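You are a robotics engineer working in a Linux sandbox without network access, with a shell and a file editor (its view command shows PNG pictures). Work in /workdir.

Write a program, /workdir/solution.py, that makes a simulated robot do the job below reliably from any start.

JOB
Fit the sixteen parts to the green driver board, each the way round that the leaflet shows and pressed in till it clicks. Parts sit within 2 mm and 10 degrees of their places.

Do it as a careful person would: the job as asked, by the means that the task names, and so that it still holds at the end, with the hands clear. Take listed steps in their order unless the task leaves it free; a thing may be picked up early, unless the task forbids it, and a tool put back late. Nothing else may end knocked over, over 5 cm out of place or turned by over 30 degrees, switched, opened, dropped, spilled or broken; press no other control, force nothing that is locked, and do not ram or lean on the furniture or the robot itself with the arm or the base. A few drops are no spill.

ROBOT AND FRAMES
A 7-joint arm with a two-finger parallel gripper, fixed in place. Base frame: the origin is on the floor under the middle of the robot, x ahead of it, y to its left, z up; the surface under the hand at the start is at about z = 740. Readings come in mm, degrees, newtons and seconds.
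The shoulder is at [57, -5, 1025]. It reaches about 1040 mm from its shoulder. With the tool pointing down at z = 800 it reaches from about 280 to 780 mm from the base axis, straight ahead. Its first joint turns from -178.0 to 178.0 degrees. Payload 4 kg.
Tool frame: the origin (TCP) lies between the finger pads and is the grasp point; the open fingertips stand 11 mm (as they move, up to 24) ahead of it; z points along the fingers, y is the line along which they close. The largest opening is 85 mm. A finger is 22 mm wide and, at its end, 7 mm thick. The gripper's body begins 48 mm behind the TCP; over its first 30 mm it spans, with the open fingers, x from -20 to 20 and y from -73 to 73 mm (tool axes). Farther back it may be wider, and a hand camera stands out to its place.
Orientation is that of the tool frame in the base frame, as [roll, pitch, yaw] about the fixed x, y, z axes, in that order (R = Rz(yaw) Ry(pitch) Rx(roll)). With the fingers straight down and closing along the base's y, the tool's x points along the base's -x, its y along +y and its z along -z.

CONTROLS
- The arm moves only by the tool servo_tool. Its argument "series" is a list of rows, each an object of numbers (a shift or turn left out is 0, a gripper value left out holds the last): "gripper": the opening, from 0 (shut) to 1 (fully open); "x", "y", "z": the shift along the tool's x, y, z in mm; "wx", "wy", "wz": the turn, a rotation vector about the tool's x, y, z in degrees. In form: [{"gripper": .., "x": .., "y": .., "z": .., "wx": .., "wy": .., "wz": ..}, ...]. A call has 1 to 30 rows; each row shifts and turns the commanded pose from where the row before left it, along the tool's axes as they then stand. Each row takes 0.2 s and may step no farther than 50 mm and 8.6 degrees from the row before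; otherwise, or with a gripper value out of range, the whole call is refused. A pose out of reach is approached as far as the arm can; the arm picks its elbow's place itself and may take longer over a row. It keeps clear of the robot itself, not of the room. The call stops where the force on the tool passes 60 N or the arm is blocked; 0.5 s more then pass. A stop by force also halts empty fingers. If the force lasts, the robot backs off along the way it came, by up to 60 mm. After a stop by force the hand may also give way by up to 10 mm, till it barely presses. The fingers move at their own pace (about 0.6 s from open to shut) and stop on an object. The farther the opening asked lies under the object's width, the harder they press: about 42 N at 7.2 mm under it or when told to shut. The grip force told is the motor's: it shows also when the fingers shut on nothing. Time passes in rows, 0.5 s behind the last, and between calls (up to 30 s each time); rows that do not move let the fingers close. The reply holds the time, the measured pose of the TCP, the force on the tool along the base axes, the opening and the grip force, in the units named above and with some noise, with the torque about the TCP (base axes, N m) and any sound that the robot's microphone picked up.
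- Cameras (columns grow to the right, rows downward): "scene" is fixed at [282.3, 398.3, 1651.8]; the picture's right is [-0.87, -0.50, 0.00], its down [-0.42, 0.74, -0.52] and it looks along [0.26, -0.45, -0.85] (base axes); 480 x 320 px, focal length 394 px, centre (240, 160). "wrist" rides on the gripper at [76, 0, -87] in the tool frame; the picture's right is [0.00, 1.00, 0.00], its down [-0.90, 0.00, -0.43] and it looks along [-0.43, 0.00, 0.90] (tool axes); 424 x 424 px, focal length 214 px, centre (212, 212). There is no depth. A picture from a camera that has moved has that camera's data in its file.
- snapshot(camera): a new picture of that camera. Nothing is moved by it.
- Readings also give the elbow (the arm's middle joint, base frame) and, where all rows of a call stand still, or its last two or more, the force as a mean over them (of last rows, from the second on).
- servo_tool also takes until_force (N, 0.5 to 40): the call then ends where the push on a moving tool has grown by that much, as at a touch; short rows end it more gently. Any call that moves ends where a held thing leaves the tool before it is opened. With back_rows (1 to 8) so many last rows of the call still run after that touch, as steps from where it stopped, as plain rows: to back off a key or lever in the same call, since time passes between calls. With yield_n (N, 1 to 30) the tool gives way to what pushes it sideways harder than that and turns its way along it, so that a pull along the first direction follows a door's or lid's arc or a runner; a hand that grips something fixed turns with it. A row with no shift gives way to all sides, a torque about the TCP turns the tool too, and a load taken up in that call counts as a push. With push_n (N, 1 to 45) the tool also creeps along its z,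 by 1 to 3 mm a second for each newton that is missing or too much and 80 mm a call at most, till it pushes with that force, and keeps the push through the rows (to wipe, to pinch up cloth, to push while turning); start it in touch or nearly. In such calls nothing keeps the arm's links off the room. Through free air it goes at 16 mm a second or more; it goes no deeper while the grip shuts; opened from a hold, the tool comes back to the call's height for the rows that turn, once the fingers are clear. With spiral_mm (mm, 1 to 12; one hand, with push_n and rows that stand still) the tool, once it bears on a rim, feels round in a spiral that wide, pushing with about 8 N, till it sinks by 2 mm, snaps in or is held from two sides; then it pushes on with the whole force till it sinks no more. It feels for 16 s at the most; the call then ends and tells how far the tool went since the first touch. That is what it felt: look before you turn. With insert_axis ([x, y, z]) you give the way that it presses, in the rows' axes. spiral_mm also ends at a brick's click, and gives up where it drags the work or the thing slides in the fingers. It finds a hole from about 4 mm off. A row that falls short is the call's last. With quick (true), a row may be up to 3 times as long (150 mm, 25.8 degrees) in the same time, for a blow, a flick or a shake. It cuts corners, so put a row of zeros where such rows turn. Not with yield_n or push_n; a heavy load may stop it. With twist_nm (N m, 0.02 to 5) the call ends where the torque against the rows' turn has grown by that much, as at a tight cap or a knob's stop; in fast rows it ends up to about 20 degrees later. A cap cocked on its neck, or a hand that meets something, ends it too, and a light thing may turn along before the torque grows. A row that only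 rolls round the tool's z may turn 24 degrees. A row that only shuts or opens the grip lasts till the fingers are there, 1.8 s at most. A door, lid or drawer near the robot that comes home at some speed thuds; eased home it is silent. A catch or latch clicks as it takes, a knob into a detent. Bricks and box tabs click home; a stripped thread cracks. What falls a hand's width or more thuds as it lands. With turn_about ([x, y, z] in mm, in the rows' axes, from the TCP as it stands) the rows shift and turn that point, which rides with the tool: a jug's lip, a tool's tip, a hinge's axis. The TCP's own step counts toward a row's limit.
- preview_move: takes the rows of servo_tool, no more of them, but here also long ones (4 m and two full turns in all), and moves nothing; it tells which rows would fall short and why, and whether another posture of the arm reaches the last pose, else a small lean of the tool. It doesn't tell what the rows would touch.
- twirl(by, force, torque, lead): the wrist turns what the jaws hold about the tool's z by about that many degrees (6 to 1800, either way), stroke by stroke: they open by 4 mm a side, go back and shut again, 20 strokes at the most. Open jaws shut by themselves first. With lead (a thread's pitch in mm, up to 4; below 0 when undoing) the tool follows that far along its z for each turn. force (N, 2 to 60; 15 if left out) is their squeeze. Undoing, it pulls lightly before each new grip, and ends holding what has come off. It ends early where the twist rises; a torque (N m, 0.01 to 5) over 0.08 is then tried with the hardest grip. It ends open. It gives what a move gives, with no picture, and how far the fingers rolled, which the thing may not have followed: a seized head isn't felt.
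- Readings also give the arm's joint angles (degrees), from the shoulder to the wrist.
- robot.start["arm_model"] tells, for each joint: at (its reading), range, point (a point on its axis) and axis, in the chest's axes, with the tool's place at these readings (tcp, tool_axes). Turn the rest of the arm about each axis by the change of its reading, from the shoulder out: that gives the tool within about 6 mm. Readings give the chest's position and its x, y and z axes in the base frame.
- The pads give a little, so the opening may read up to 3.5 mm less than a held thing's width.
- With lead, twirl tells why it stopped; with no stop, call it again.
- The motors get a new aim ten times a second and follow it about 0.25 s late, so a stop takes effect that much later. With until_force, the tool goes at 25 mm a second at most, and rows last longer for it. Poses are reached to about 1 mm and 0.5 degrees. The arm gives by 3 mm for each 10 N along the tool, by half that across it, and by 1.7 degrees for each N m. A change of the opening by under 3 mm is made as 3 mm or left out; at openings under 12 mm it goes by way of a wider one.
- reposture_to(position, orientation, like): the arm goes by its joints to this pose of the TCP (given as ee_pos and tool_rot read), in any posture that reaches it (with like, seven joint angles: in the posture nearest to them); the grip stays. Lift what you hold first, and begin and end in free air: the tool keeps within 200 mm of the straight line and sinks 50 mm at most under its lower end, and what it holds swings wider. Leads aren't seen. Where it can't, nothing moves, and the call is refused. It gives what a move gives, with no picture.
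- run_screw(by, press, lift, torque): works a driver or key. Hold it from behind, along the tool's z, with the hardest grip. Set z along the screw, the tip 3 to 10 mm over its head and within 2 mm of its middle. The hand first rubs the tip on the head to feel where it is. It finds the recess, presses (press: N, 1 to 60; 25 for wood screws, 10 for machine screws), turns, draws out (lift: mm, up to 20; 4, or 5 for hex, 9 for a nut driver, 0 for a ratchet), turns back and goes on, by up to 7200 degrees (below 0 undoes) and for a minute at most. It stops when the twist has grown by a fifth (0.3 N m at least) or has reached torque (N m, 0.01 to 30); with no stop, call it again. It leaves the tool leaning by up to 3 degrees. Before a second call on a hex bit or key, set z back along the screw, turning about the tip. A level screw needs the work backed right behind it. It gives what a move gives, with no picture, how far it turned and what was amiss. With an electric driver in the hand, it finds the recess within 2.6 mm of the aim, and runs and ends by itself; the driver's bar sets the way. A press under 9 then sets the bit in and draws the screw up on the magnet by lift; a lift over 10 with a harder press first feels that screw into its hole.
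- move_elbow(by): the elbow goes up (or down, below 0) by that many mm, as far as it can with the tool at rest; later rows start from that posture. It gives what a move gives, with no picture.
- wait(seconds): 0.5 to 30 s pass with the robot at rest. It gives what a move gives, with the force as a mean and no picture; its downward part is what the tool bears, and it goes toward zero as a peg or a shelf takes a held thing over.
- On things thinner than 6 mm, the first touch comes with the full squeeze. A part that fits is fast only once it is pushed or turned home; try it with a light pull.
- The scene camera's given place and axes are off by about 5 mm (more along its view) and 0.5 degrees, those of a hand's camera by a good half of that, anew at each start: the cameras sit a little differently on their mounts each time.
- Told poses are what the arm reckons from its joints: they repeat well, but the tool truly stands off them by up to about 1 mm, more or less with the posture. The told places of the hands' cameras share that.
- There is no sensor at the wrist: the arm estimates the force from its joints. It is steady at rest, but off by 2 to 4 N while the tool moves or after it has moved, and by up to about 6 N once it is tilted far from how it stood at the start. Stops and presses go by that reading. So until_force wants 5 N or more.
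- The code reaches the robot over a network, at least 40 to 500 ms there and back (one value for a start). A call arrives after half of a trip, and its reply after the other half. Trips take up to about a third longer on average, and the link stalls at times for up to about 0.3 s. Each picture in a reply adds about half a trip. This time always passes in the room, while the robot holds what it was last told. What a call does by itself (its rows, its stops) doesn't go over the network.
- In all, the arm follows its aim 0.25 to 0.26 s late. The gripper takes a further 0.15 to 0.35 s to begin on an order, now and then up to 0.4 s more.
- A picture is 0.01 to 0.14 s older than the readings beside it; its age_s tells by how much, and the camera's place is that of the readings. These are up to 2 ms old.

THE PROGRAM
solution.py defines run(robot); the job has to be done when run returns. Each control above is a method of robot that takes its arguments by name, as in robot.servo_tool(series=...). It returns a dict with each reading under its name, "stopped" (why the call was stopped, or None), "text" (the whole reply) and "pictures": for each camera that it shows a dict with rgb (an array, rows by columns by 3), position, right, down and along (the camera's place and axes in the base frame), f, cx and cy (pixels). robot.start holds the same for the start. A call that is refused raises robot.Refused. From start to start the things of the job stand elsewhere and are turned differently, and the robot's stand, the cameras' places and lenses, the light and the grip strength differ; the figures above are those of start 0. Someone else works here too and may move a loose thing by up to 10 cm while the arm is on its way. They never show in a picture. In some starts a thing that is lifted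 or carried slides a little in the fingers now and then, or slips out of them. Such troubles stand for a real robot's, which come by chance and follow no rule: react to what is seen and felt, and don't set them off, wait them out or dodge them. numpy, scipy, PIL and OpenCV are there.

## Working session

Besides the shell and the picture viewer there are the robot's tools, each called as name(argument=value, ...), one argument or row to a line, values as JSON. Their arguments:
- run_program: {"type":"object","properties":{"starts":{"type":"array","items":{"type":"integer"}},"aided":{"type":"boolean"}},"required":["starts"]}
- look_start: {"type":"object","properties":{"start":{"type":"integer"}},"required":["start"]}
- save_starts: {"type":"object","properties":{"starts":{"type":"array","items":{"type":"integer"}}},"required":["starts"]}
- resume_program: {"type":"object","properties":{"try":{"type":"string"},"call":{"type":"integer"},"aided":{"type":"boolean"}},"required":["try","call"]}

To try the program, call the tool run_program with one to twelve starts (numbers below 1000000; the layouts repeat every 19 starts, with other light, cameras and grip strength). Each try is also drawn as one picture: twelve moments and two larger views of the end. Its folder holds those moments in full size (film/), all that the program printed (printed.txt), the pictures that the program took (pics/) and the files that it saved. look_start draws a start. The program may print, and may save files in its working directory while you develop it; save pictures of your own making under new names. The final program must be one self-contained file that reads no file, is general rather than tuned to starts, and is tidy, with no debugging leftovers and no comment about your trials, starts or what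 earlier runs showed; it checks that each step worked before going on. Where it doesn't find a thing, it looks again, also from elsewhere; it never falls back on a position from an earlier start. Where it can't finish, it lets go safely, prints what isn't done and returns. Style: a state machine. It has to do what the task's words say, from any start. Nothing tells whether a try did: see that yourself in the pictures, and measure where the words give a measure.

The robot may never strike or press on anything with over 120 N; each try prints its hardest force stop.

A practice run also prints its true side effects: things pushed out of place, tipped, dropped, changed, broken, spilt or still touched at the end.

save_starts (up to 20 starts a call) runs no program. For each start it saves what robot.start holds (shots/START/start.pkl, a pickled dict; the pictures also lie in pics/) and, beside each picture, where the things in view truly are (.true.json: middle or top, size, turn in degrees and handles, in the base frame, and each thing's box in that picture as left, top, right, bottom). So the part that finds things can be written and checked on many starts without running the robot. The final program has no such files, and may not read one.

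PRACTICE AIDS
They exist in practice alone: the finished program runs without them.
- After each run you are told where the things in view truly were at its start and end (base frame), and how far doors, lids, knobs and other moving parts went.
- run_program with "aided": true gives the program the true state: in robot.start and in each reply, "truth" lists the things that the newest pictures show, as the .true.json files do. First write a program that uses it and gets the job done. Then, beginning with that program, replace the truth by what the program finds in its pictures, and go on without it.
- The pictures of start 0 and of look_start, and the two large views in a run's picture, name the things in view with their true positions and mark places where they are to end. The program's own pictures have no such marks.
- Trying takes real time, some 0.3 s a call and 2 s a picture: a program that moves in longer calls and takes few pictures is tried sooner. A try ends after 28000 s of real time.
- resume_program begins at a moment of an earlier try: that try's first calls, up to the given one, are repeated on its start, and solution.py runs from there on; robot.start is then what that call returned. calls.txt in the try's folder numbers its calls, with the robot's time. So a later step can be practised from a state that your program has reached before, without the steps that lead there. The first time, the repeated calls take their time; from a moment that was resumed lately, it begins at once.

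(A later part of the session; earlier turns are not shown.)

```bash
cd /workdir && cat src/j_job.py
```

```text
# --------------------------------------------------------------------------- the job

SURVEY = [(550, 0, (-330, -60, 210, 480)), (650, 15, (360, 100, -160, -380)), (770, 25, (-260, -30, 200, 430))]
SURVEY_SHIFTS = [(0, 0, 1000), (-45, 70, 965), (-70, -60, 980), (-130, 20, 955)]
HOVER, PROBES = 4.5, [0, 1.3, -1.3, 0]
WIPE = np.array([(2.8, 0), (-2.8, 0), (0, 0), (0, 1.8), (0, -1.8), (0, 0)])
PICKS_PER_ROUND, ROUNDS = 12, 2


class Job:
    """A state machine: each state is a method that does one step, checks it and gives the next state."""

    def __init__(self, robot):
        self.arm = Arm(robot)
        self.board = self.ground = None
        self.loose, self.fitted, self.mirages = [], {}, []
        self.tries, self.surveys, self.round = collections.Counter(), 0, 1
        # The socket being filled, the part for it and the search for that part.
        self.socket = self.part = self.last_place = None
        self.searches, self.unsure = 0, False
        # The part's pose in the tool when it was gripped and now, and the plan for it.
        self.gripped = self.hold = self.plan = self.twin = self.place = None
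        self.width = 0
        # The board as it shows around the socket, its pose under the push, and the tries at this socket.
        self.local = self.tipped = None
        self.borne = self.misses = self.presses = 0

    # ---- what is known

    def bodies(self, without=None):
        """The shapes and poses of the sockets and of all parts but one."""
        return ([(s.shape, self.board @ s.mouth) for s in SOCKETS] + [(SHAPES[s.kind], self.board @ pose) for s, pose in self.fitted.items()]
                + [(p.shape, p.pose) for p in self.loose if p is not without])

    def obstacles(self, without=None):
        if self.ground is None:
            return Obstacles(Relief(np.full(Relief.SIZE, BOARD_TOP + 30, "f4")))
        return Obstacles(self.ground.relief.with_bodies([(BOARD_SHAPE, self.board)] + self.bodies(without)))

    def bedding(self):
        """The relief that loose parts rest on."""
        return self.ground.relief.with_bodies([(BOARD_SHAPE, self.board)] + self.bodies()[:len(SOCKETS) + len(self.fitted)])

    def evidences(self, views, without=None):
        bodies = self.bodies(without)
        return [Evidence(view, self.ground, self.board, bodies) for view in views]

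    def missing(self):
        return collections.Counter(s.kind for s in SOCKETS if s not in self.fitted) - collections.Counter(p.kind for p in self.loose)

    def is_over_board(self, place, margin=0):
        return (np.abs((self.board.inv() @ place)[:2]) < BOARD_SHAPE.hi[:2] + margin).all()

    def replace(self, old, new=None):
        self.loose = [p for p in self.loose if p is not old] + ([new] if new else [])
        if old is self.part:
            self.part = new

    def spot_missing(self, views):
        """Adds the parts that these views show and that are not known yet."""
        def is_new(part):
            return not any(map(part.overlaps, self.loose)) and not any(
                kind == part.kind and np.linalg.norm(place - part.middle) < 12 for kind, place in self.mirages)

        while self.missing() and (found := spot_parts(self.evidences(views), self.missing(), self.ground, self.bedding(), is_new)):
            self.loose += found

    def study(self, part, views):
        """Sightings, the best first, of a loose part from the views that show its place."""
        evidences = showing(self.evidences(views, part), part.middle, 6)
        return locate(part.kind, evidences, part.pose, self.bedding(), self.bodies(part)) if evidences else []

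    def spots(self, obstacles):
        return free_spots(self.ground, obstacles, self.arm.aim.t, [place for _, place in self.mirages])

    def refind_board(self, views):
        """Fits the board, which may have been pushed or have tipped, to new views. Tells whether it is there."""
        others = [(p.shape, p.pose) for p in self.loose]
        board, _, misfit = fit_board(views, self.board, (None, None, 2.2, 1.5, 1, 0.7, 0.7), self.fitted, others)
        if misfit < BOARD_MISFIT:
            self.board = board
        return misfit < BOARD_MISFIT

    def track_board(self, views, others=()):
        """Finds the board as it shows around the socket in new views. Tells whether it is still in its place."""
        others = [(p.shape, p.pose) for p in self.loose] + list(others)
        self.local, misfits = adjust_board(views, self.board, self.socket, self.fitted, others)
        moved = np.linalg.norm(self.local @ self.socket.mouth.t - self.board @ self.socket.mouth.t)
        return moved < 3.5 and (len(misfits) < 3 or np.median(misfits) < BOARD_MISFIT)

    def track_held(self, view, jarred=False):
        """Follows the part in the fingers. Tells whether it is there."""
        if self.arm.gap < 2.5:
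            return False
        self.hold = in_hand(self.socket.kind, view, self.gripped, self.bodies(), jarred)
        return True

    def offset(self, pose, board):
        """A part's pose in the frame of the socket's mouth."""
        return (board @ Pose(self.twin, self.socket.mouth.t)).inv() @ pose

    # ---- looking

    def look_at(self, place, earlier=(), distance=110):
        """A view of a place from a new side, as a list; empty if the camera cannot get there."""
        obstacles = self.obstacles()
        pose = viewpoint(place, obstacles, self.arm.aim, earlier, distance)
        return [self.arm.look()] if pose and self.arm.travel(pose, obstacles, gap=OPEN) else []

    def look_around(self, places, distance):
        views = []
        for place in places:
            views += self.look_at(place, views, distance)
        return views

    def look_over_board(self, count):
        return self.look_around([self.board @ (x, 0, 0) for x in np.linspace(-50, 50, count)], 160)

    def look_over_table(self):
        views, obstacles = [], self.obstacles()
        shift = np.array(SURVEY_SHIFTS[self.surveys % len(SURVEY_SHIFTS)])
        self.surveys += 1
        for x, lean, ys in SURVEY:
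            for y in ys:
                axes = pointing_down(0, leaning(lean, 0))
                if self.arm.travel(Pose(axes, shift + (x, min(y, 480 - shift[1]), 0) - axes @ CAMERA_IN_TOOL.t), obstacles, gap=OPEN):
                    views.append(self.arm.look())
        return views

    # ---- states: finding things

    def survey(self):
        """Finds the tray, the leaflet, the board and the parts, and calibrates the camera's mount on the board."""
        views = self.look_over_table()
        board, tray = spot_board(views), find_tray(views)
        leaflet = tray and (find_leaflet(views, tray) or tray @ Pose(turn(LEAFLET_LEAN * Y), (TRAY_SHAPE.hi[0] + 20, 0, 0)))
        if board and tray:
            self.board, self.ground = board, Ground(views, tray, leaflet)
            if near := self.look_over_board(5):
                board = fit_board(near, board, (None,), self.fitted)[0]
                self.board, self.arm.mount, misfit = fit_board(near + views, board, (None, None, 2.2, 1.5, 1, 0.7, 0.7), self.fitted, calibrate=True)
                if misfit < BOARD_MISFIT:
                    self.ground, self.loose = Ground(views, find_tray(views) or tray, leaflet), []
                    self.spot_missing(views + near)
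                    return self.choose
        self.tries["survey"] += 1
        return self.survey if self.tries["survey"] < 5 else self.leave

    def choose(self):
        """Takes up the next empty socket in the leaflet's order, and a part for it."""
        waiting = [s for s in SOCKETS if s not in self.fitted and self.tries[s] < PICKS_PER_ROUND * self.round]
        if not waiting:
            return self.review
        if waiting[0] is not self.socket:
            self.socket, self.searches = waiting[0], 0
        parts = [p for p in self.loose if p.kind == self.socket.kind]
        if not parts:
            return self.seek
        self.part = min(parts, key=lambda p: (not self.is_over_board(p.middle),
                                              np.linalg.norm(p.middle - self.arm.aim.t) + 300 * self.doubt() * RANDOM.random()))
        return self.inspect

    def doubt(self):
        """How much chance is let into the plans, so that what has failed is not done again the same way."""
        return min(1.5 * self.tries["failures", self.socket], 6)

    def failed(self, state):
        self.tries["failures", self.socket] += 1
        return state

    def seek(self):
        """Looks for a part that is not where it was: first around its last place, then all over the table."""
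        self.searches += 1
        if self.last_place is not None:
            places = [self.last_place + turn(bearing * Z) @ X * 45 for bearing in (0, 120, 240)]
            views = self.look_around(places, 190) + (self.look_over_board(3) if self.is_over_board(self.last_place, 50) else [])
            self.last_place = None
        elif self.searches < 8:
            views = self.look_over_table() + self.look_over_board(4)
            if not self.refind_board(views):
                return self.survey
            self.loose = [p for p in self.loose if (near := showing(self.evidences(views, p), p.middle, 3))
                          and Sighting(p.kind, p.pose, None, 0.17, near, None).support > 0]
        else:
            self.tries[self.socket] = PICKS_PER_ROUND * self.round
            return self.choose
        self.spot_missing(views)
        return self.choose

    def inspect(self):
        """Looks at the part from several sides until it is sure how it lies, and at its neighbours with it."""
        if self.tries[self.socket] >= PICKS_PER_ROUND * self.round:
            return self.choose
        views, sightings = self.look_at(self.part.middle), None
        for count in range(2, 7):
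            views += self.look_at(self.part.middle, views)
            found = self.study(self.part, views)
            if not found or not found[0].is_real():
                if found and found[0].support > 0 and count < 4:
                    continue
                return self.dismiss(views)
            self.replace(self.part, found[0])
            if sightings is None:
                self.study_neighbours(views)
            sightings = found
            if count > 2 and lead(sightings) > 0.145 - 0.015 * count and self.part.misfit < (0.45 if self.part.kind in MODULE_TOPS else 0.27):
                break
        self.unsure = lead(sightings) < 0.07 and self.part.kind != "capacitor" and self.tries["unsure", self.socket] < 2
        self.tries["unsure", self.socket] += self.unsure
        self.mirages = [m for m in self.mirages if m[0] != self.part.kind]
        return self.pick

    def study_neighbours(self, views):
        self.spot_missing(views)
        for other in [p for p in self.loose if p is not self.part and np.linalg.norm(p.middle - self.part.middle) < 65]:
            if (seen := self.study(other, views)) and not seen[0].overlaps(self.part):
                self.replace(other, seen[0] if seen[0].is_real() else None)

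    def dismiss(self, views):
        """Notes that the part is not where it seemed to be."""
        self.mirages.append((self.part.kind, self.part.middle))
        self.last_place = self.part.middle
        self.replace(self.part)
        self.spot_missing(views)
        self.tries[self.socket] += 0.5
        return self.choose

    # ---- states: handling a part

    def pick(self):
        """Chooses a grasp, checks the part's place from just above it, and takes it."""
        self.tries[self.socket] += 1
        arm, part, obstacles = self.arm, self.part, self.obstacles(self.part)
        sunk = np.clip(self.bedding().clearance(part.pose @ part.shape.tips), -2, 2)
        part.pose = part.pose.shifted(-sunk * Z)
        self.plan = Plan(self.socket, self.board, obstacles)
        choice, rough = self.plan.first_grasp(part.pose, obstacles, self.doubt()), False
        if choice is None or self.tries["failures", self.socket] % 4 == 3:
            choice, rough = rough_grasp(part, obstacles, self.doubt()), True
            if choice is None or self.tries["failures", self.socket] % 4 == 2:
                return self.drag
            self.failed(None)
        _, grasp, self.width, slack = choice
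        tool = part.pose @ grasp
        fingers = tool @ hand_points(self.width, slack)[0]
        gap, away = obstacles.fine.clearance(fingers), unit(Z - tool.R[2, 1] * tool.R[:, 1])
        height = max((part.pose @ part.shape.tips)[:, 2].max() - fingers[:, 2].min() + 6, 14)
        if not arm.travel(tool.shifted(height * away), self.obstacles(), gap=self.width + 2 * slack):
            return self.failed(self.inspect)

        view, expected = arm.look(), part.pose.shifted(sunk * Z)
        prior = (expected, information(Pose(t=part.middle), expected.t, (0.5, 0.5, 0.35), (0.8, 0.8, 1)))
        seen = Sighting(part.kind, *refine(part.kind, [view], expected, self.bodies(part), prior=prior, wary=True), self.evidences([view], part), None)
        if seen.support < 0.15 * part.support and not seen.is_real() or np.linalg.norm(seen.middle - part.middle) > 4:
            return self.failed(self.inspect)

        tool = seen.pose @ grasp
        arm.reach(tool.shifted(height * away), rest=0)
        reached = arm.reach(tool.shifted(3 * away), rest=0)
        if reached and not arm.reach(tool.shifted(-(gap + 2 if gap < 1 else 0) * away), 0.7):
            arm.shift(max(gap, 0.3) * away)
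        if reached:
            tool = arm.measured()
            arm.grip(self.width)
        gripped = reached and arm.gap > 2.5
        if not gripped:
            arm.open(self.width + 2 * slack)
        arm.shift(8 * away, 4, rest=0)
        arm.shift(24 * Z, rest=2)
        if not gripped:
            return self.failed(self.inspect)
        self.replace(part)
        self.last_place = part.middle
        hold = tool.inv() @ seen.pose
        hold = Pose(swing(hold.R @ grasp.R[:, 1], Y) @ hold.R, hold @ part.shape.middle) @ Pose(t=-part.shape.middle)
        self.hold = self.gripped = hold.shifted(-(hold @ grasp.t)[1] * Y)
        return self.put_aside if rough or not -3.2 < arm.gap - self.width < 2.2 else self.weigh

    def drag(self):
        """Slides a part that cannot be gripped to a better place, with a fingertip on its top."""
        arm, part = self.arm, self.part
        if choice := dragging(part, self.board, self.ground, self.obstacles(part), self.doubt()):
            _, tool, gap, shift = choice
            if arm.travel(tool.shifted(40 * Z), self.obstacles(), gap=gap):
                arm.reach(tool.shifted(4 * Z), 5, rest=0)
                arm.push(-Z, 5, 10)
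                arm.follow([arm.aim.shifted(shift)], 3, push_n=5, insert_axis=(arm.aim.R.T @ -Z).tolist())
                arm.withdraw(45 * Z)
                part.pose, part.middle = part.pose.shifted(shift * 0.7), part.middle + shift * 0.7
        return self.failed(self.inspect)

    def weigh(self):
        """Sees how the part sits in the fingers, and decides whether it can go in like that."""
        if not self.track_held(self.arm.look()):
            return self.lost
        middle, obstacles = SHAPES[self.socket.kind].middle, self.obstacles()
        if "fuse" in self.socket.kind and np.linalg.norm(self.hold @ middle - self.gripped @ middle) > 2 + self.doubt() / 3:
            return self.failed(self.put_aside)
        cost, self.twin = self.plan.entry(self.hold, self.width, obstacles)
        if cost >= REGRASP or self.unsure:
            other, self.place = self.plan.staging(self.hold, self.width, self.spots(obstacles), obstacles, self.doubt())
            if other < cost + 50 * self.unsure:
                return self.stage
        self.misses = 0
        return self.carry if np.isfinite(cost) else self.failed(self.put_aside)

    def load(self):
        return self.hold @ lattice(SHAPES[self.socket.kind].solids, 5)

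    def stage(self):
        """Sets the part down on another side, or turned, for a better grasp."""
        arm = self.arm
        if not arm.travel((self.place @ self.hold.inv()).shifted(14 * Z), self.obstacles(), self.load()):
            return self.failed(self.put_aside)
        view = arm.look()
        if not self.track_held(view):
            return self.lost
        return self.set_down(self.place @ self.hold.inv(), view)

    def put_aside(self):
        """Sets the part down as it hangs, on free ground."""
        arm, obstacles = self.arm, self.obstacles()
        if arm.gap > 2.5:
            tool = setting_down(arm.aim, self.load(), self.spots(obstacles), self.width, obstacles)
            if arm.travel(tool.shifted(16 * Z), obstacles, self.load()):
                return self.set_down(tool, arm.look())
            self.tries["stuck"] += 1
            if arm.gap > 2.5:
                return self.put_aside if self.tries["stuck"] < 12 else self.leave
        return self.lost

    def set_down(self, tool, view):
        arm, kind = self.arm, self.socket.kind
        if arm.reach(tool.shifted(4 * Z), rest=0):
            arm.reach(tool.shifted(-4 * Z), 0.7)
        if arm.gap < 2.5:
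            return self.lost
        pose = arm.measured() @ self.hold
        arm.open(max(self.width, arm.gap) + 2 * WIDE)
        arm.withdraw(35 * unit(Z - tool.R[2, 1] * tool.R[:, 1]))
        self.part = Sighting(kind, pose, None, 0.17, self.evidences([view]), None)
        self.loose.append(self.part)
        self.hold = None
        return self.inspect

    def lost(self):
        """The part has left the fingers: it is looked for below them."""
        self.hold, self.last_place, self.searches = None, np.array([*(self.arm.aim @ (0, 0, 20))[:2], FOAM]), 0
        self.mirages = []
        self.arm.shift(max(BOARD_TOP + 85 - self.arm.aim.t[2], 0) * Z)
        return self.seek

    # ---- states: fitting a part

    def over_socket(self, height, probe=0):
        """The tool pose that holds the part this high over its socket, moved by a probe along it."""
        tool = self.local @ Pose(self.twin, self.socket.mouth.t + height * Z) @ self.hold.inv()
        return tool.shifted(probe * self.socket_axes()[0])

    def socket_axes(self):
        """The directions along and across the socket."""
        return self.local.R.T[np.argsort(-self.socket.shape.hi[:2])]

    def observe(self):
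        """Follows the held part and the board in a new view. Gives the state to go to if one of them is gone."""
        view = self.arm.look()
        if not self.track_held(view, self.misses > 0):
            return self.lost
        if not self.track_board([view], [(SHAPES[self.socket.kind], view.tool @ self.hold)]):
            self.arm.shift(25 * Z)
            return self.failed(self.resurvey)
        return None

    def resurvey(self):
        """Frees the hand and finds the board anew."""
        if self.hold:
            self.put_aside()
        return self.choose if self.refind_board(self.look_over_board(4)) else self.survey

    def carry(self):
        """Brings the part over its socket."""
        self.local = self.board
        if not self.arm.travel(self.over_socket(30), self.obstacles(), self.load()):
            return self.failed(self.put_aside) if self.arm.gap > 2.5 else self.lost
        return self.observe() or self.align

    def align(self):
        """Steers the pins over the socket's mouth by what the camera sees of both."""
        arm, probe = self.arm, PROBES[self.misses]
        for _ in range(4):
            cost, twin = self.plan.entry(self.hold, self.width, self.obstacles())
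            if not np.isfinite(cost) or not np.allclose(twin, self.twin):
                arm.shift(25 * Z)
                return self.failed(self.put_aside)
            arm.reach(self.over_socket(HOVER, probe), 5, rest=2)
            if trouble := self.observe():
                return trouble
            goal = self.over_socket(HOVER, probe)
            if np.linalg.norm(goal.t - arm.measured().t) < 2 and goal.angle_to(arm.measured()) < 2:
                break
        if arm.measured().t[2] > goal.t[2] + 3:
            return self.failed(self.unblock)
        arm.trim(goal, self.hold.t)
        return self.insert

    def unblock(self):
        """Something is in the way at the socket: frees the hand and goes to see what it is."""
        self.arm.withdraw(25 * Z)
        self.put_aside()
        self.arm.clicks = self.presses = 0
        return self.verify if not self.hold and self.look_at(self.board @ self.socket.mouth.t) else self.recover

    def bear(self, force, rest, wipe=()):
        """Pushes towards the socket with this force. It makes up for the arm's give, and goes along where the board tips."""
        arm, mouth = self.arm, self.socket.mouth.t
        board = pressed(self.local, mouth, force, self.ground.relief)
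        down = -board.R[:, 2]
        goal = (board @ self.tipped.inv() @ arm.aim).shifted((self.tipped @ mouth - board @ mouth) @ down * down + (self.borne - force) * arm.give())
        arm.push(down, force, rest, [goal, *(goal.shifted(step @ self.socket_axes()) for step in wipe)])
        self.tipped, self.borne = board, force

    def pins(self):
        """Where the held part's pins are in the frame of the socket's mouth, by the deeper of the two reckonings of the hold."""
        now, first = (self.offset(self.arm.measured() @ hold, self.tipped).t for hold in (self.hold, self.gripped))
        return np.array([*now[:2], min(now[2], first[2])])

    def insert(self):
        """Wipes the pins into the socket's mouth under a light push, then pushes harder until they click, stick or slip aside."""
        arm, slipped = self.arm, False
        arm.shift((1.5 - HOVER) * self.local.R[:, 2], 1.5, rest=0)
        self.tipped, self.borne, arm.clicks = self.local, 0, 0
        self.bear(5, 8)
        if self.pins()[2] > -3.5:
            self.bear(11, 3, WIPE * (0.7 if "fuse" in self.socket.kind else 1))
        entered = self.pins()
        for force, least_depth in ((17, -math.inf), (24, -math.inf), (31, 2.5)):
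            if not arm.clicks and not slipped and -self.pins()[2] > least_depth:
                self.bear(force, 10)
                slipped = np.linalg.norm((self.pins() - entered)[:2]) > 2
        deep = -self.pins()[2] > 3.5 - 0.25 * self.misses and not slipped
        self.bear(3, 8)
        if arm.gap < 2.5:
            return self.lost
        if deep or arm.clicks and self.pins()[2] < 0:
            return self.release
        self.misses += 1
        arm.withdraw(14 * Z)
        return self.observe() or self.align if self.misses < len(PROBES) and not slipped else self.failed(self.put_aside)

    def release(self):
        arm = self.arm
        arm.open(arm.gap + 3.5)
        arm.withdraw(self.local.R[:, 2] * (SHAPES[self.socket.kind].hi[2] + 12))
        self.hold, self.presses = None, 0
        return self.verify

    def verify(self):
        """Checks the board's place. A part that has clicked is fitted; any other is looked at: it stands proud or has fallen over."""
        arm, socket, kind = self.arm, self.socket, self.socket.kind
        arm.open(45)
        views = [arm.look()]
        pose = Pose(self.twin, socket.home.t if arm.clicks else socket.mouth.t - 3 * Z)
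        if arm.clicks:
            self.fitted[socket] = pose
        if self.track_board(views, [(SHAPES[kind], self.board @ pose)] * (not arm.clicks)):
            self.board = slid(self.board, self.local, socket.mouth.t)
        elif not self.refind_board(self.look_over_board(4)):
            return self.survey
        if arm.clicks:
            return self.choose
        pose = self.board @ pose
        prior = (pose, information(pose, pose.t, (0.7, 0.7, 2), (6, 6, 2)))
        self.part = Sighting(kind, *refine(kind, views, pose, self.bodies(), prior=prior), self.evidences(views), None)
        if self.part.misfit > 0.4 or not self.stands_in_socket(self.part) or self.presses > 1:
            for _ in range(2):
                views += self.look_at(self.part.middle, views)
            if (found := self.study(self.part, views)) and found[0].is_real():
                self.part = found[0]
                if not self.stands_in_socket(self.part):
                    self.presses = math.inf
                elif self.presses and self.offset(self.part.pose, self.board).t[2] < socket.home.t[2] + 0.7:
                    return self.settle
        if self.presses < 3:
            return self.press
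        self.loose.append(self.part)
        return self.failed(self.inspect)

    def stands_in_socket(self, part):
        offset = min((self.offset(part.pose @ Pose(twin), self.board) for twin in twins(part.kind)), key=Pose().angle_to)
        return np.linalg.norm(offset.t[:2]) < 2.2 and offset.t[2] < 0.5 and offset.angle_to(Pose()) < 11

    def press(self):
        """Feels with the shut fingertips how high the part stands and, if it is in its socket, presses it home."""
        arm, socket, up = self.arm, self.socket, self.board.R[:, 2]
        top = socket.home.t + self.twin @ MODULE_TOPS.get(socket.kind, (0, 0, SHAPES[socket.kind].hi[2]))
        cost, tool = poking(self.board @ top, self.obstacles(), arm.aim.R)
        self.presses += 1
        self.loose.append(self.part)
        ready = np.isfinite(cost) and arm.travel(tool.shifted(14 * up), self.obstacles(), gap=0, margin=6)
        self.loose.pop()
        if not ready:
            return self.verify

        def height():
            return (self.tipped.inv() @ (arm.measured() @ (tool.inv() @ (self.board @ top))) - top)[2]

        self.local, self.tipped, self.borne, home = self.board, self.board, 0, False
        arm.reach(tool.shifted(1 * up), 3)
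        self.bear(6, 8)
        if -2.5 < height() < 5.5:
            for force in (22, 28 + 4 * self.presses):
                if not arm.clicks:
                    self.bear(force, 12)
            home = self.presses > 1 and height() < 0.8
        else:
            self.presses = math.inf
        self.bear(3, 6)
        arm.withdraw(40 * up)
        return self.settle if home else self.verify

    def settle(self):
        """The part is as deep as it goes, though no click was heard."""
        self.fitted[self.socket] = Pose(self.twin, self.socket.home.t)
        return self.choose

    # ---- states: ending

    def review(self):
        """Looks the board over. Feels for a part that does not show in its socket, and goes back to sockets that are empty."""
        views = self.look_over_board(4)
        if views and self.refind_board(views):
            for socket in self.fitted:
                if not self.tries["reviewed", socket] and looks_empty(views, self.board, socket, self.fitted):
                    self.tries["reviewed", socket] += 1
                    pose = self.fitted.pop(socket)
                    self.socket, self.twin, self.presses, self.arm.clicks = socket, pose.R, 1, 0
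                    self.part = Sighting(socket.kind, self.board @ pose, None, 0.17, self.evidences(views[:1]), None)
                    return self.press
        self.round += 1
        return self.choose if len(self.fitted) < len(SOCKETS) and self.round <= ROUNDS else self.leave

    def recover(self):
        """After a call that was refused: takes the hand up and frees it."""
        self.tries["refused"] += 1
        self.arm.withdraw(30 * Z)
        if self.tries["refused"] > 8:
            return self.leave
        if self.hold:
            return self.put_aside
        return self.choose if self.ground else self.survey

    def leave(self):
        """Lets go, takes the hand clear and tells what is not done."""
        arm = self.arm
        if self.hold and arm.gap > 2.5:
            arm.shift(-90 * Z, 4, until_force=TOUCH)
            arm.open(arm.gap + 2 * WIDE)
        arm.shift(max(BOARD_TOP + 130 - arm.aim.t[2], 0) * Z)
        arm.open(OPEN)
        left = [s.kind for s in SOCKETS if s not in self.fitted]
        print("Not fitted: " + ", ".join(left) + "." if left else "All sixteen parts are fitted.")


def run(robot):
    job = Job(robot)
    state = job.survey
    while state:
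        try:
            state = state()
        except robot.Refused:
            state = None if state == job.leave else job.leave if state == job.recover else job.recover
```

```bash
cd /workdir && cat src/h_arm.py src/i_grasp.py | head -c 29000
```

```text
# --------------------------------------------------------------------------- the arm's reach and the room it needs

UPPER_ARM, FOREARM, HAND = 421.0, 314.4, 309.5
SHOULDER = np.array([60.0, 0.0, 1025.0])
LIMITS = np.array([175, 126, 175, 145, 175, 117, 175.0])


def signed_angle(a, b, axis):
    return np.degrees(np.arctan2((np.cross(a, b) * axis).sum(-1), (a * b).sum(-1)))


def postures(axes, origins):
    """For tool poses: the joint angles, with the elbow up and the wrist bent either way, and how awkward they are."""
    hand = axes[:, :, 2]
    line = origins - HAND * hand - SHOULDER
    span = np.linalg.norm(line, axis=1, keepdims=True)
    line = line / span
    up = (Z - line * line[:, 2:]) / np.sqrt(1.0001 - line[:, 2:] ** 2)
    along = np.clip((UPPER_ARM ** 2 - FOREARM ** 2 + span ** 2) / (2 * span), -UPPER_ARM + 0.1, UPPER_ARM - 0.1)
    upper = line * along + up * np.sqrt(UPPER_ARM ** 2 - along ** 2)
    upper, fore, span = upper / UPPER_ARM, (line * span - upper) / FOREARM, span[:, 0]
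    wrist_axis = np.cross(fore, hand)

    def bend(a, b):
        return np.degrees(np.arccos(np.clip((a * b).sum(1), -1, 1)))

    joints = np.c_[np.degrees(np.arctan2(line[:, 1], line[:, 0])), bend(upper, Z), 0 * span, bend(upper, fore),
                   signed_angle(np.cross(upper, fore), wrist_axis, -fore), bend(fore, hand),
                   signed_angle(wrist_axis, -axes[:, :, 1], -hand)]
    flipped = joints * (1, 1, 1, 1, 1, -1, 1) - np.sign(joints) * (0, 0, 0, 0, 180, 0, 180)
    joints = np.stack([joints, flipped])
    room = LIMITS - np.abs(joints)
    bent = np.minimum(np.abs(joints[..., 5:6]) / 25, 1)
    room[..., 4::2] = room[..., 4::2] * bent + 25 * (1 - bent)
    cost = ((np.maximum(22 - room, 0) / 12) ** 2).sum(2) + (bent[..., 0] * joints[..., 4] / 110) ** 4
    cost += 2 * (1 - bent[..., 0]) + (np.maximum(span - 685, 0) / 25) ** 2
    return joints, np.where((room.min(2) > 5) & (span > 300) & (span < 722), cost, np.inf)


def awkwardness(axes, origins):
    return postures(axes, origins)[1].min(0)


def strain_along(axes, origins, start):
    """How awkward the joints get as they follow these poses from the start angles."""
    (joints, costs), total = postures(axes, origins), 0
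    for step in range(1, len(axes)):
        jumps = np.abs(joints[:, step] - start)[:, 4:].sum(1)
        start, total = joints[jumps.argmin(), step], total + min(costs[jumps.argmin(), step], 25) / (len(axes) - 1) + 12 * (jumps.min() > 220)
    return total


def pointing_down(yaw, lean=(0, 0, 0)):
    """Tool axes: the fingers down and the camera on the side of yaw, then turned by the level rotation vector lean."""
    return turn(lean) @ turn(yaw * Z) @ np.diag([1.0, -1.0, -1.0])


def yaw_and_lean(axes):
    lean = swing(-Z, axes[:, 2])
    side = lean.T @ axes[:, 0]
    return math.degrees(math.atan2(side[1], side[0])), turn_of(lean)


def leaning(angle, bearing):
    """The lean that points the fingers towards this bearing."""
    return angle * (turn(bearing * Z) @ -Y)


def bearing_of(point):
    return math.degrees(math.atan2(point[1], point[0] - SHOULDER[0]))


def lattice(solids, step):
    """Points on the surfaces of boxes."""
    points = []
    for solid in solids:
        grid = np.stack(np.meshgrid(*(np.linspace(a, b, 1 + math.ceil((b - a) / step)) for a, b in zip(solid.lo, solid.hi))), -1).reshape(-1, 3)
        grid = grid[((grid == solid.lo) | (grid == solid.hi)).any(1)]
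        if solid.form == "round":
            grid[:, :2] *= (np.abs(grid[:, :2]).max(1) / np.maximum(np.linalg.norm(grid[:, :2], axis=1), 1))[:, None]
        points.append(grid)
    return np.vstack(points).astype("f4")


@functools.cache
def hand_points(gap, slack, sparse=False):
    """Points on the fingers, as they open from this gap by slack on each side, and on the rest of the hand."""
    inner, outer, tip = gap / 2, gap / 2 + slack, pad_tip(gap)
    fingers = pair(lambda s: [Solid("grey", 11, (s * inner, s * (outer + 7)), (tip - 27, tip)),
                              Solid("black", 7.5, (s * (outer + 7), s * (outer + 14.5)), (tip - 27, tip - 7))])
    rest = [*pair(lambda s: [Solid("black", 11, (s * inner, s * (outer + 17)), (-18, tip - 27))]),
            Solid("black", 20, min(outer + 34, 73), (-48, -18)), Solid("black", 20, 73, (-95, -48)),
            Solid("black", (-55, -20), 18, (-122, -85)), Solid("black", (20, 98), 22, (-117, -85)), Solid("black", (30, 81), 45, (-168, -145))]
    wrist = [Solid("black", 38, 38, (-145, -90), "round"), Solid("white", 47, 47, (-355, -145), "round")]
    if sparse:
        return lattice(fingers, 999), np.vstack([lattice(rest, 999), *(solid.tips()[::3] for solid in wrist)]).astype("f4")
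    return lattice(fingers, 3.2), np.vstack([lattice(rest, 9.5), lattice(wrist, 19)])


class Obstacles:
    """The relief, widened a little for the fingers and more for the rest of the hand."""

    def __init__(self, relief):
        self.exact, self.fine, self.coarse = relief, relief.widened(1), relief.widened(5)

    @staticmethod
    def room(relief, points, axes, origins):
        """For each pose, how far these points stay above the relief."""
        axes, origins, step = axes.astype("f4"), origins.astype("f4"), 1 + 150000 // len(points)
        return np.concatenate([np.zeros(0)] + [relief.clearance(points @ axes[i:i + step].transpose(0, 2, 1) + origins[i:i + step, None])
                                               for i in range(0, len(axes), step)])


def routes(start, joints, goal, points, obstacles, margin):
    """Lists of tool poses that lead from start to goal with the points a margin above the obstacles, the easiest first."""
    (yaw, lean), (last_yaw, last_lean) = yaw_and_lean(start.R), yaw_and_lean(goal.R)
    ends = np.array([[bearing_of(p.t), math.hypot(*(p.t - SHOULDER)[:2]), p.t[2]] for p in (start, goal)])
    shortest, options = (last_yaw - yaw + 180) % 360 - 180, []
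    for spin, (inward, upright) in itertools.product((shortest, shortest - math.copysign(360, shortest)), ((0, 0), (60, 1), (150, 1), (-80, 1))):
        count = 1 + int(max(abs(spin) / 7, np.linalg.norm(last_lean - lean) / 7, np.linalg.norm(goal.t - start.t) / 25, 8 * (inward != 0)))
        share = np.linspace(0, 1, count + 1)
        bulge = np.sin(math.pi * share)
        axes = np.array([pointing_down(yaw + s * spin, (lean + s * (last_lean - lean)) * (1 - upright * b)) for s, b in zip(share, bulge)])
        bearing, radius, z = (ends[0] + share[:, None] * (ends[1] - ends[0]) - np.outer(bulge, inward * Y)).T
        origins = np.c_[SHOULDER[0] + radius * np.cos(np.radians(bearing)), radius * np.sin(np.radians(bearing)), z]
        options.append((count / 10 + abs(inward) / 30 + upright + strain_along(axes, origins, joints), axes, origins))
    for _, axes, origins in sorted(options, key=lambda option: option[0]):
        lift = np.maximum(margin - obstacles.room(obstacles.coarse, points, axes, origins), 0)
        needed = ndimage.maximum_filter1d(np.where(lift > 0, origins[:, 2] + lift, 0), 3)
        origins[:, 2] = np.maximum(origins[:, 2], np.minimum(np.maximum.accumulate(needed), np.maximum.accumulate(needed[::-1])[::-1]))
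        if lift.max() < 250:
            yield [Pose(R, t) for R, t in zip(axes, origins)] + [goal]


# --------------------------------------------------------------------------- moving the arm

GAPS = ((0, 5.9, 10.1, 16.8, 26.1, 37.8, 50.7, 67.9, 84.6), (0, 0.06, 0.12, 0.2, 0.3, 0.45, 0.6, 0.8, 1))
OPEN = GAPS[0][-1]
TOUCH = 6.0


class Arm:
    """The robot's controls, with the commanded pose (aim) and the latest readings."""

    def __init__(self, robot):
        self.robot, self.reply = robot, robot.start
        self.aim, self.mount, self.clicks = self.measured(), Pose(), 0

    @property
    def gap(self):
        return self.reply["finger_gap"]

    def measured(self):
        return Pose(Rotation.from_euler("xyz", self.reply["tool_rot"], degrees=True).as_matrix(), self.reply["ee_pos"])

    def listen(self, reply):
        self.clicks += "snap" in str(reply.get("heard"))
        return reply

    def note(self, reply):
        self.reply = self.listen(reply)
        return not reply["stopped"]

    def servo(self, rows, **options):
        return self.note(self.robot.servo_tool(series=rows, **options))

    def rows(self, poses, step, angle=8):
        """Rows of at most step mm that lead through the poses, in tenths as the robot takes them, and the aim after each."""
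        rows, aims = [], [self.aim]
        for pose in poses:
            count = math.ceil(max(np.linalg.norm(pose.t - aims[-1].t) / step, aims[-1].angle_to(pose) / angle) - 0.02)
            for left in range(count, 0, -1):
                rest = aims[-1].inv() @ pose
                row = np.round(np.r_[rest.t, turn_of(rest.R)] / left, 1)
                rows.append(dict(zip(("x", "y", "z", "wx", "wy", "wz"), row.tolist())))
                aims.append(aims[-1] @ Pose(turn(row[3:]), row[:3]))
        return rows, aims

    def can_follow(self, poses):
        stride = 1 + len(poses) // 28
        rows = self.rows(poses[::-stride][::-1], 500, 90)[0]
        with contextlib.suppress(self.robot.Refused):
            return not rows or "short" not in self.robot.preview_move(series=rows)["text"]
        return False

    def follow(self, poses, step=40, rest=1, gap=None, **options):
        """Moves through the poses and rests for some rows. Tells whether the last one was reached."""
        rows, aims = self.rows(poses, step)
        rows, aims = rows + [{"x": 0.0} for _ in range(rest)], aims[1:] + aims[-1:] * rest
        if gap is not None and rows:
            rows[0]["gripper"] = float(np.interp(gap, *GAPS))
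        for first in range(0, len(rows), 30):
            if not self.servo(rows[first:first + 30], **options):
                self.aim = self.measured()
                return False
            self.aim = aims[first:first + 30][-1]
        if rest > 1 and np.linalg.norm(self.measured().t - self.aim.t) > 2 or self.measured().angle_to(self.aim) > 4:
            self.servo([{"x": 0.0}] * 3)
        error = self.aim.inv() @ self.measured()
        if np.linalg.norm(error.t) > (5 if rest > 1 else 12) or error.angle_to(Pose()) > 4:
            self.aim = self.measured()
            return False
        if rest > 1 and not options:
            self.aim = self.aim @ Pose(turn(turn_of(error.R) / 3), error.t / 3)
        return True

    def shift(self, shift, step=15, **options):
        return self.follow([self.aim.shifted(shift)], step, **options)

    def travel(self, goal, obstacles, load=None, gap=None, margin=14):
        """Goes to a pose over the obstacles, with the points of a held part (in the tool frame) as load."""
        points = np.vstack([*hand_points(round(max(self.gap, gap or 0) / 4) * 4, 2), *([] if load is None else [load])]).astype("f4")
        for last in (False, True):
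            poses = next(filter(self.can_follow, itertools.islice(routes(self.aim, self.reply["joint angles"], goal, points, obstacles, margin), 4)), None)
            if poses and (poses[0].t[2] < self.aim.t[2] + 6 or self.follow(poses[:1], 25, rest=0)) and self.follow(poses, rest=2, gap=gap):
                return True
            if last or load is not None and self.gap < 2.5:
                return False
            self.reposture(goal, points, obstacles)

    def reposture(self, goal, points, obstacles):
        """Rises well clear of everything and takes, by the joints, the usual posture above the goal."""
        stops = []
        for pose in (self.aim, goal):
            inward = SHOULDER[:2] + unit((pose.t - SHOULDER)[:2]) * np.clip(np.linalg.norm((pose.t - SHOULDER)[:2]), 420, 560)
            stops.append(Pose(pose.R, (*inward, max(pose.t[2], BOARD_TOP + 110 - (points @ pose.R[2]).min()))))
        self.shift(np.clip(25 - obstacles.coarse.clearance(self.aim @ points), 0, 70) * Z)
        self.follow(stops[:1])
        yaw, lean = yaw_and_lean(goal.R)
        for axes in (goal.R, pointing_down(yaw, lean / 2), pointing_down(bearing_of(goal.t))):
            joints, awkward = postures(axes[None], stops[1].t[None])
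            if np.isfinite(awkward.min()):
                with contextlib.suppress(self.robot.Refused):
                    angles = Rotation.from_matrix(axes).as_euler("xyz", degrees=True)
                    self.note(self.robot.reposture_to(position=stops[1].t.tolist(), orientation=angles.tolist(), like=joints[awkward.argmin(), 0].tolist()))
                    self.aim = self.measured()
                    return

    def reach(self, goal, step=4, **options):
        """Moves gently to a pose, until it touches something."""
        return self.follow([goal], step, until_force=TOUCH, **options)

    def trim(self, goal, point):
        """Brings a point of the tool frame level with its place at the goal. The arm moves in steps of a mm, so tilts do the rest."""
        for _ in range(4):
            tool = self.measured()
            error, lever = (goal @ point - tool @ point) * (1, 1, 0), tool.R[2] @ point
            if np.linalg.norm(error) < 0.16:
                break
            if np.linalg.norm((goal.t - tool.t)[:2]) > 0.75:
                self.reach(Pose(goal.R, self.aim.t + (goal.t - tool.t) * (0.8, 0.8, 0)), rest=2)
            elif abs(lever) > 12:
                self.reach(Pose(turn(np.degrees(np.cross(Z, error) / lever)) @ self.aim.R, self.aim.t), rest=2)

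    def withdraw(self, shift):
        """Moves away from something that the tool has pressed on, and takes the pose that it gets to as its aim."""
        self.shift(shift * 0.4, 4, rest=0)
        self.shift(shift * 0.6, rest=2)
        self.aim = self.measured()

    def open(self, gap):
        self.servo([{"gripper": float(np.interp(gap, *GAPS))}])

    def grip(self, width):
        """Shuts the fingers by steps until they touch, so that a part settles between them before it is squeezed."""
        for gap in np.arange(width - 1.5, 2, -3.2):
            self.open(gap)
            if self.reply["grasp_force"] > 4:
                break
        self.open(0)

    def give(self):
        """How far the tool gives way outwards for each newton that it pushes down with."""
        outward = (self.aim.t - SHOULDER) * (1, 1, 0)
        return 0.0003 * outward - 0.045 * unit(outward)

    def push(self, direction, force, rest, path=()):
        """Presses along a direction with this force, while it moves through the poses of a path and then rests for some rows."""
        rows = self.rows(path, 1.25, 1.25)[0] + [{"x": 0.0}] * rest
        self.servo(rows[:30], push_n=force, insert_axis=(self.aim.R.T @ direction).tolist())
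        self.aim = self.measured()

    def look(self):
        """A wrist picture, taken when the arm has come to rest."""
        before = self.measured()
        for _ in range(3):
            view = View(self.listen(self.robot.snapshot(camera="wrist"))["pictures"]["wrist"], self.gap, self.mount)
            if np.linalg.norm(view.tool.t - before.t) < 0.7 and view.tool.angle_to(before) < 0.5:
                break
            before = view.tool
        return view


# --------------------------------------------------------------------------- choosing grasps

ENTRY = 4.0
REGRASP = 6.0
WIDE, NARROW = 5.0, 2.5

# The closing axis, the box between the two faces that the pads can bear on, and a cost.
FUSE_GRIPS = [(0, Solid("", 9.4, 2, (6.1, 19)), 0), (1, Solid("", 9.4, 2.2, (8, 19)), 1)]
GRIPS = {
    "controller": [(1, Solid("", 18.6, 9, (6, 10.1)), 0), (0, Solid("", (-23.8, 21.7), 4, (8.4, 12.5)), 3)],
    "chip": [(1, Solid("", 16.7, 8.2, (0, 6.8)), 0), (0, Solid("", 17.8, 6.9, (6, 10.2)), 1.5)],
    "capacitor": [(1, Solid("", 0.5, 7.8, (6, 29.6)), 0)],
    "power module": [(1, Solid("", 18.6, 10.15, (6, 10.3)), 0), (0, Solid("", 21.15, 10, (8.5, 10.3)), 3)],
    "driver": [(0, Solid("", 7.55, 9.9, (6, 10.2)), 0), (1, Solid("", 7.5, 10.05, (6, 10.2)), 0.6)],
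    "plug": [(0, Solid("", 7.8, (-7.35, 5.3), (6.1, 19.7)), 0), (1, Solid("", 7.8, (-7.35, 5.3), (6.1, 19.7)), 0.2),
             (2, Solid("", 6.8, 3.8, (0, 20)), 0.5)],
    "relay": [(1, Solid("", 14.2, 6.25, (6.2, 31.7)), 0), (0, Solid("", 14.2, 6.25, (6.2, 31.7)), 0.5), (2, Solid("", 11, 4, (0, 31.7)), 2)],
    "yellow fuse": FUSE_GRIPS,
    "red fuse": FUSE_GRIPS,
}
MODULE_TOPS = {"controller": (0, 0, 11.2), "chip": (0, 0, 10.3), "power module": (0, 0, 17), "driver": (0, 2.5, 20.6)}


@functools.cache
def stands(kind):
    """The poses in which a part stays when it is set down on the plane z = 0, each with a cost for being shaky."""
    shape, middle, found = SHAPES[kind], weight_middle(kind), []
    if kind == "capacitor":
        downs = [(turn(roll * Z) @ X, 20) for roll in range(0, 360, 15)] + [(Z, 20)]
    else:
        downs = []
        for down in shape.hull.equations[:, :3]:
            heights = (shape.tips - middle) @ down
            feet = ((shape.tips - middle) @ swing(down, -Z).T)[heights > heights.max() - 0.25, :2]
            margin = -spatial.ConvexHull(feet, qhull_options="QJ").equations[:, 2].max()
            downs.append((down, math.degrees(math.atan2(margin, heights.max()))))
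    for down, steadiness in sorted(downs, key=lambda d: -d[1]):
        if steadiness > 3 and all(angle_between(down, -pose.R[2]) > 12 for pose, _ in found):
            axes = swing(down, -Z)
            found.append((Pose(axes, [*-(axes @ middle)[:2], -(shape.tips @ axes[2]).min()]), 2 * max(12 / steadiness - 1, 0)))
    return found


class Grasps:
    """Many ways to hold one kind of part: tool axes and origins in the part's frame, widths and costs."""

    def __init__(self, kind):
        groups = []
        for (axis, faces, cost), roll in itertools.product(GRIPS[kind], range(0, 180, 15) if kind == "capacitor" else [0]):
            size, centre, rolled = faces.hi - faces.lo, (faces.hi + faces.lo) / 2, turn(roll * Z)
            spots = np.stack(np.meshgrid(*(np.linspace(-s / 2, s / 2, 1 if i == axis else 2 + int(s / 1.5)) * (i != axis) for i, s in enumerate(size))), -1).reshape(-1, 3)
            pitch = 0.8 if np.delete(size, axis).min() < 7 and kind != "capacitor" else 2.2
            across, back = (grid.ravel() for grid in np.meshgrid(np.arange(-15, 16, 1.5 if "fuse" in kind else 3), np.arange(-8, 14, pitch)))
            for angle, side in itertools.product(np.arange(0, 360, 7.5), (0, 180)):
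                axes = np.roll(np.eye(3), 1 - axis, 1) @ turn(angle * Y) @ turn(side * Z)
                inset = np.minimum(11 - np.abs(spots @ axes[:, 0] + across[:, None]), back[:, None] - spots @ axes[:, 2])
                bearing = np.clip(inset - 0.5, 1e-6, 1)
                bearing /= bearing.sum(1, keepdims=True)
                contact, depth = bearing @ spots, inset.max(1)
                spread = np.sqrt(np.maximum(bearing @ (spots ** 2).sum(1) - (contact ** 2).sum(1), 0))
                costs = cost + 3 / (spread + 1) + 12 / (spread + 1) ** 2 + 4 / np.clip(depth, 1, 8) + 0.12 * np.linalg.norm(np.delete(contact + centre, axis, 1)[:, :-1], axis=1)
                costs += 0.04 * np.linalg.norm(contact + centre - weight_middle(kind), axis=1)
                origins = centre - np.outer(across, axes[:, 0]) - np.outer(pad_tip(size[axis]) - back, axes[:, 2])
                good = (depth > 2.2) & (costs < costs.min() + 4)
                groups.append((np.tile(rolled @ axes, (good.sum(), 1, 1)), origins[good] @ rolled.T, np.full(good.sum(), size[axis].round(1)),
                               costs[good], np.full(good.sum(), len(groups))))
        self.axes, self.origins, self.widths, self.costs, self.families = (np.concatenate(column) for column in zip(*groups))
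        self.on_level = np.array([self.handling(pose, None, WIDE) for pose, _ in stands(kind)], "f4")

    def handling(self, pose, obstacles, slack, chosen=slice(None), **options):
        return handling(pose.R @ self.axes[chosen], pose @ self.origins[chosen], self.widths[chosen], obstacles, slack, **options)


grasps_of = functools.cache(Grasps)


def handling(axes, origins, widths, obstacles, slack, thorough=True, lift=40):
    """The costs of tool poses at which the fingers open or shut; inf where the hand has no room or cannot reach.

    Without obstacles the ground is the plane z = 0, anywhere within reach.
    """
    tilt, slope = np.degrees(np.arccos(np.clip(-axes[:, 2, 2], -1, 1))), np.degrees(np.arcsin(np.minimum(np.abs(axes[:, 2, 1]), 1)))
    costs = np.where((tilt < 63) & (slope < 46), (tilt / 36) ** 2 + (slope / 24) ** 2, np.inf)
    if obstacles:
        live = np.isfinite(costs)
        costs[live] += 0.5 * np.maximum(*(awkwardness(axes[live], origins[live] + height * Z) for height in (0, lift)))
    passes = (True, False) if obstacles and thorough else (True,)
    for width, sparse in itertools.product(np.unique(widths), passes):
        live = np.nonzero(np.isfinite(costs) & (widths == width))[0]
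        fingers, rest = hand_points(width, slack, sparse)
        if obstacles:
            gap, room, elbow_room = (obstacles.room(relief, points, axes[live], origins[live]) for relief, points in (
                (obstacles.fine, fingers), (obstacles.coarse, rest), (obstacles.coarse, hand_points(width, slack, True)[0])))
        else:
            gap, room = ((axes[live, 2] @ points.T).min(1) + origins[live, 2] for points in (fingers, rest))
            elbow_room = gap
        costs[live[(gap < -0.8) | (room < 5)]] = np.inf
        if sparse == passes[-1]:
            costs[live] += 0.35 * np.maximum(2.2 - gap, 0) ** 2 + (np.maximum(16 - room, 0) / 8) ** 2 + 0.25 * np.clip(-elbow_room, 0, 3)
    return costs


def entry_pose(socket, twin):
    """The pose on the board down to which the fingers need room to bring a part."""
    return Pose(twin, socket.mouth.t - ENTRY * Z)


class Plan:
    """What each grasp still costs until the part is in the socket, setting it down to change the grasp where that helps."""

    def __init__(self, socket, board, obstacles):
        self.socket, self.kind, self.board, self.grasps = socket, socket.kind, board, grasps_of(socket.kind)
        grasps, shaky = self.grasps, np.array([cost for _, cost in stands(self.kind)])
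        self.after = finish = np.min([grasps.handling(board @ entry_pose(socket, twin), obstacles, 0, lift=30) for twin in twins(self.kind)], 0)
        for _ in range(3):
            self.from_stand = REGRASP + shaky + (grasps.on_level + (grasps.costs + self.after)).min(1)
            self.after = np.minimum(finish, (grasps.on_level + self.from_stand[:, None]).min(0))

    def first_grasp(self, pose, obstacles, doubt):
        """The best grasp on a part at this pose, as (cost, tool pose in the part's frame, width, slack), or None."""
        grasps, options = self.grasps, []
        prospect = grasps.costs + self.after + doubt * RANDOM.random(grasps.families.max() + 1)[grasps.families]
        for slack, extra in ((WIDE, 0), (NARROW, 1.5)):
            costs = prospect + extra + grasps.handling(pose, obstacles, slack, thorough=False)
            for chosen in np.array_split(np.argsort(costs)[:np.isfinite(costs).sum()], 12):
                if len(chosen) and (not options or costs[chosen[0]] < min(option[0] for option in options)):
                    exact = prospect[chosen] + extra + grasps.handling(pose, obstacles, slack, chosen)
                    best = chosen[exact.argmin()]
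                    options.append((exact.min(), Pose(grasps.axes[best], grasps.origins[best]), grasps.widths[best], slack))
        return min((option for option in options if np.isfinite(option[0])), key=lambda option: option[0], default=None)

    def entry(self, hold, width, obstacles):
        """The cost and the twin with which a part that sits at hold in the tool goes into the socket."""
        tools = [self.board @ entry_pose(self.socket, twin) @ hold.inv() for twin in twins(self.kind)]
        costs = handling(np.array([t.R for t in tools]), np.array([t.t + 1.5 * Z for t in tools]), np.full(len(tools), width), obstacles, 0, lift=25)
        return costs.min(), twins(self.kind)[costs.argmin()]

    def staging(self, hold, width, spots, obstacles, doubt):
        """The cost and the pose at which to set down a held part for a better grasp."""
        grasps, tool, options = self.grasps, hold.inv(), [(math.inf, None)]
        poses = [pose for pose, _ in stands(self.kind)]
        costs = self.from_stand + doubt * RANDOM.random(len(poses)) + handling(
            np.array([p.R @ tool.R for p in poses]), np.array([p @ tool.t + 1.5 * Z for p in poses]), np.full(len(poses), width), None, WIDE)
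        for stand in np.argsort(costs)[:min(3, np.isfinite(costs).sum())]:
            places = [Pose(turn(yaw * Z), spot) @ poses[stand] for spot in spots for yaw in range(0, 360, 15)]
            axes, origins = np.array([p.R for p in places]), np.array([p.t for p in places])
            total = handling(axes @ tool.R, origins + axes @ tool.t + 1.5 * Z, np.full(len(places), width), obstacles, WIDE)
            prospect = grasps.on_level[stand] + grasps.costs + self.after
            order = np.argsort(prospect)[:np.isfinite(prospect).sum()]
            nexts = order[np.sort(np.unique(grasps.families[order], return_index=True)[1])[:10]]
            total += np.min([grasps.costs[g] + self.after[g] + handling(axes @ grasps.axes[g], origins + axes @ grasps.origins[g], np.full(
                len(places), grasps.widths[g]), obstacles, WIDE, thorough=False) for g in nexts], 0)
            total += REGRASP + stands(self.kind)[stand][1] + np.repeat(np.linspace(0, 0.6, len(spots)), 24) + doubt * RANDOM.random(len(places))
            options.append((total.min(), places[total.argmin()]))
        return min(options, key=lambda option: option[0])


def rough_grasp(part, obstacles, doubt):
    """A level squeeze across the part as it lies, good enough to move it: (cost, tool pose in its frame, width, slack) or None."""
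    points, middle = part.pose @ lattice(part.shape.solids, 2.5), part.pose @ weight_middle(part.kind)
    extents = np.array([np.ptp(points @ pointing_down(yaw)[:, 1]) for yaw in range(180)])
    askew, options = extents / ndimage.minimum_filter1d(extents, 91, mode="wrap") - 1, []
    for yaw in extents.argmin() + np.arange(0, 360, 10):
        if askew[yaw % 180] > 0.25 + 0.03 * doubt:
            continue
        closing, extent = pointing_down(yaw)[:, 1], extents[yaw % 180]
        width, centre = 2.0 * math.ceil(extent / 2), (points @ closing).min() + extent / 2
        axes = np.repeat([pointing_down(yaw) @ turn(lean * Y) for lean in range(-50, 51, 10)], 9, 0)
        tips = middle + (centre - middle @ closing) * closing + axes[:, :, 0] * np.tile(np.arange(-12, 13, 3), 11)[:, None]
        origins = tips + axes[:, :, 2] * (5 - pad_tip(width))
        origins[:, 2] += np.maximum(0.4 - obstacles.room(obstacles.fine, hand_points(width, NARROW)[0], axes, origins), 0)
        local = (points - origins[:, None]) @ axes
        inset = np.minimum(11 - np.abs(local[..., 0]), pad_tip(width) - local[..., 2])
        depth = np.minimum(*(np.where(side * local[..., 1] > width / 4, inset, -9).max(1) for side in (1, -1)))
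        share = np.clip(inset, 0, 1).mean(1)
        costs = np.where(depth > 1.8, 8 / np.clip(depth, 1, 8) + 3 * (1 - share) + 14 * askew[yaw % 180] + width / 15, np.inf)
        live = np.isfinite(costs)
        costs[live] += handling(axes[live], origins[live], np.full(live.sum(), width), obstacles, NARROW)
        best = costs.argmin()
        options.append((costs[best] + doubt * RANDOM.random(), part.pose.inv() @ Pose(axes[best], origins[best]), width, NARROW))
    return min((option for option in options if np.isfinite(option[0])), key=lambda option: option[0], default=None)


def free_spots(ground, obstacles, near, doubtful, count=8):
    """Level places with room around them, in easy reach and away from doubtful places, the best first."""
    heights = obstacles.exact.under(FIELD).astype("f4")
    disc = cv2.getStructuringElement(cv2.MORPH_ELLIPSE, (17, 17))
    around = cv2.dilate(heights, cv2.getStructuringElement(cv2.MORPH_ELLIPSE, (45, 45))) - heights
    level = (cv2.dilate(heights, disc) - cv2.erode(heights, disc) < 1) & (heights < FOAM + 1) & ~grow(~ground.open, 18)
    costs = np.abs(np.linalg.norm(FIELD - SHOULDER[:2], axis=2) - 490) / 50 + np.linalg.norm(FIELD - near[:2], axis=2) / 250 + np.minimum(around, 35) / 20
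    costs += (heights < TRAY - 1) + 2 * sum(np.linalg.norm(FIELD - place[:2], axis=2) < 50 for place in doubtful)
    costs, spots = np.where(level, costs, np.inf), []
    while len(spots) < count and np.isfinite(costs.min()):
        cell = np.unravel_index(costs.argmin(), costs.shape)
        spots.append(np.array([*FIELD[cell], heights[cell]]))
        costs[np.linalg.norm(FIELD - FIELD[cell], axis=2) < 60] = np.inf
    return spots


def setting_down(tool, points, spots, width, obstacles):
    """A tool pose, turned only about the v
```

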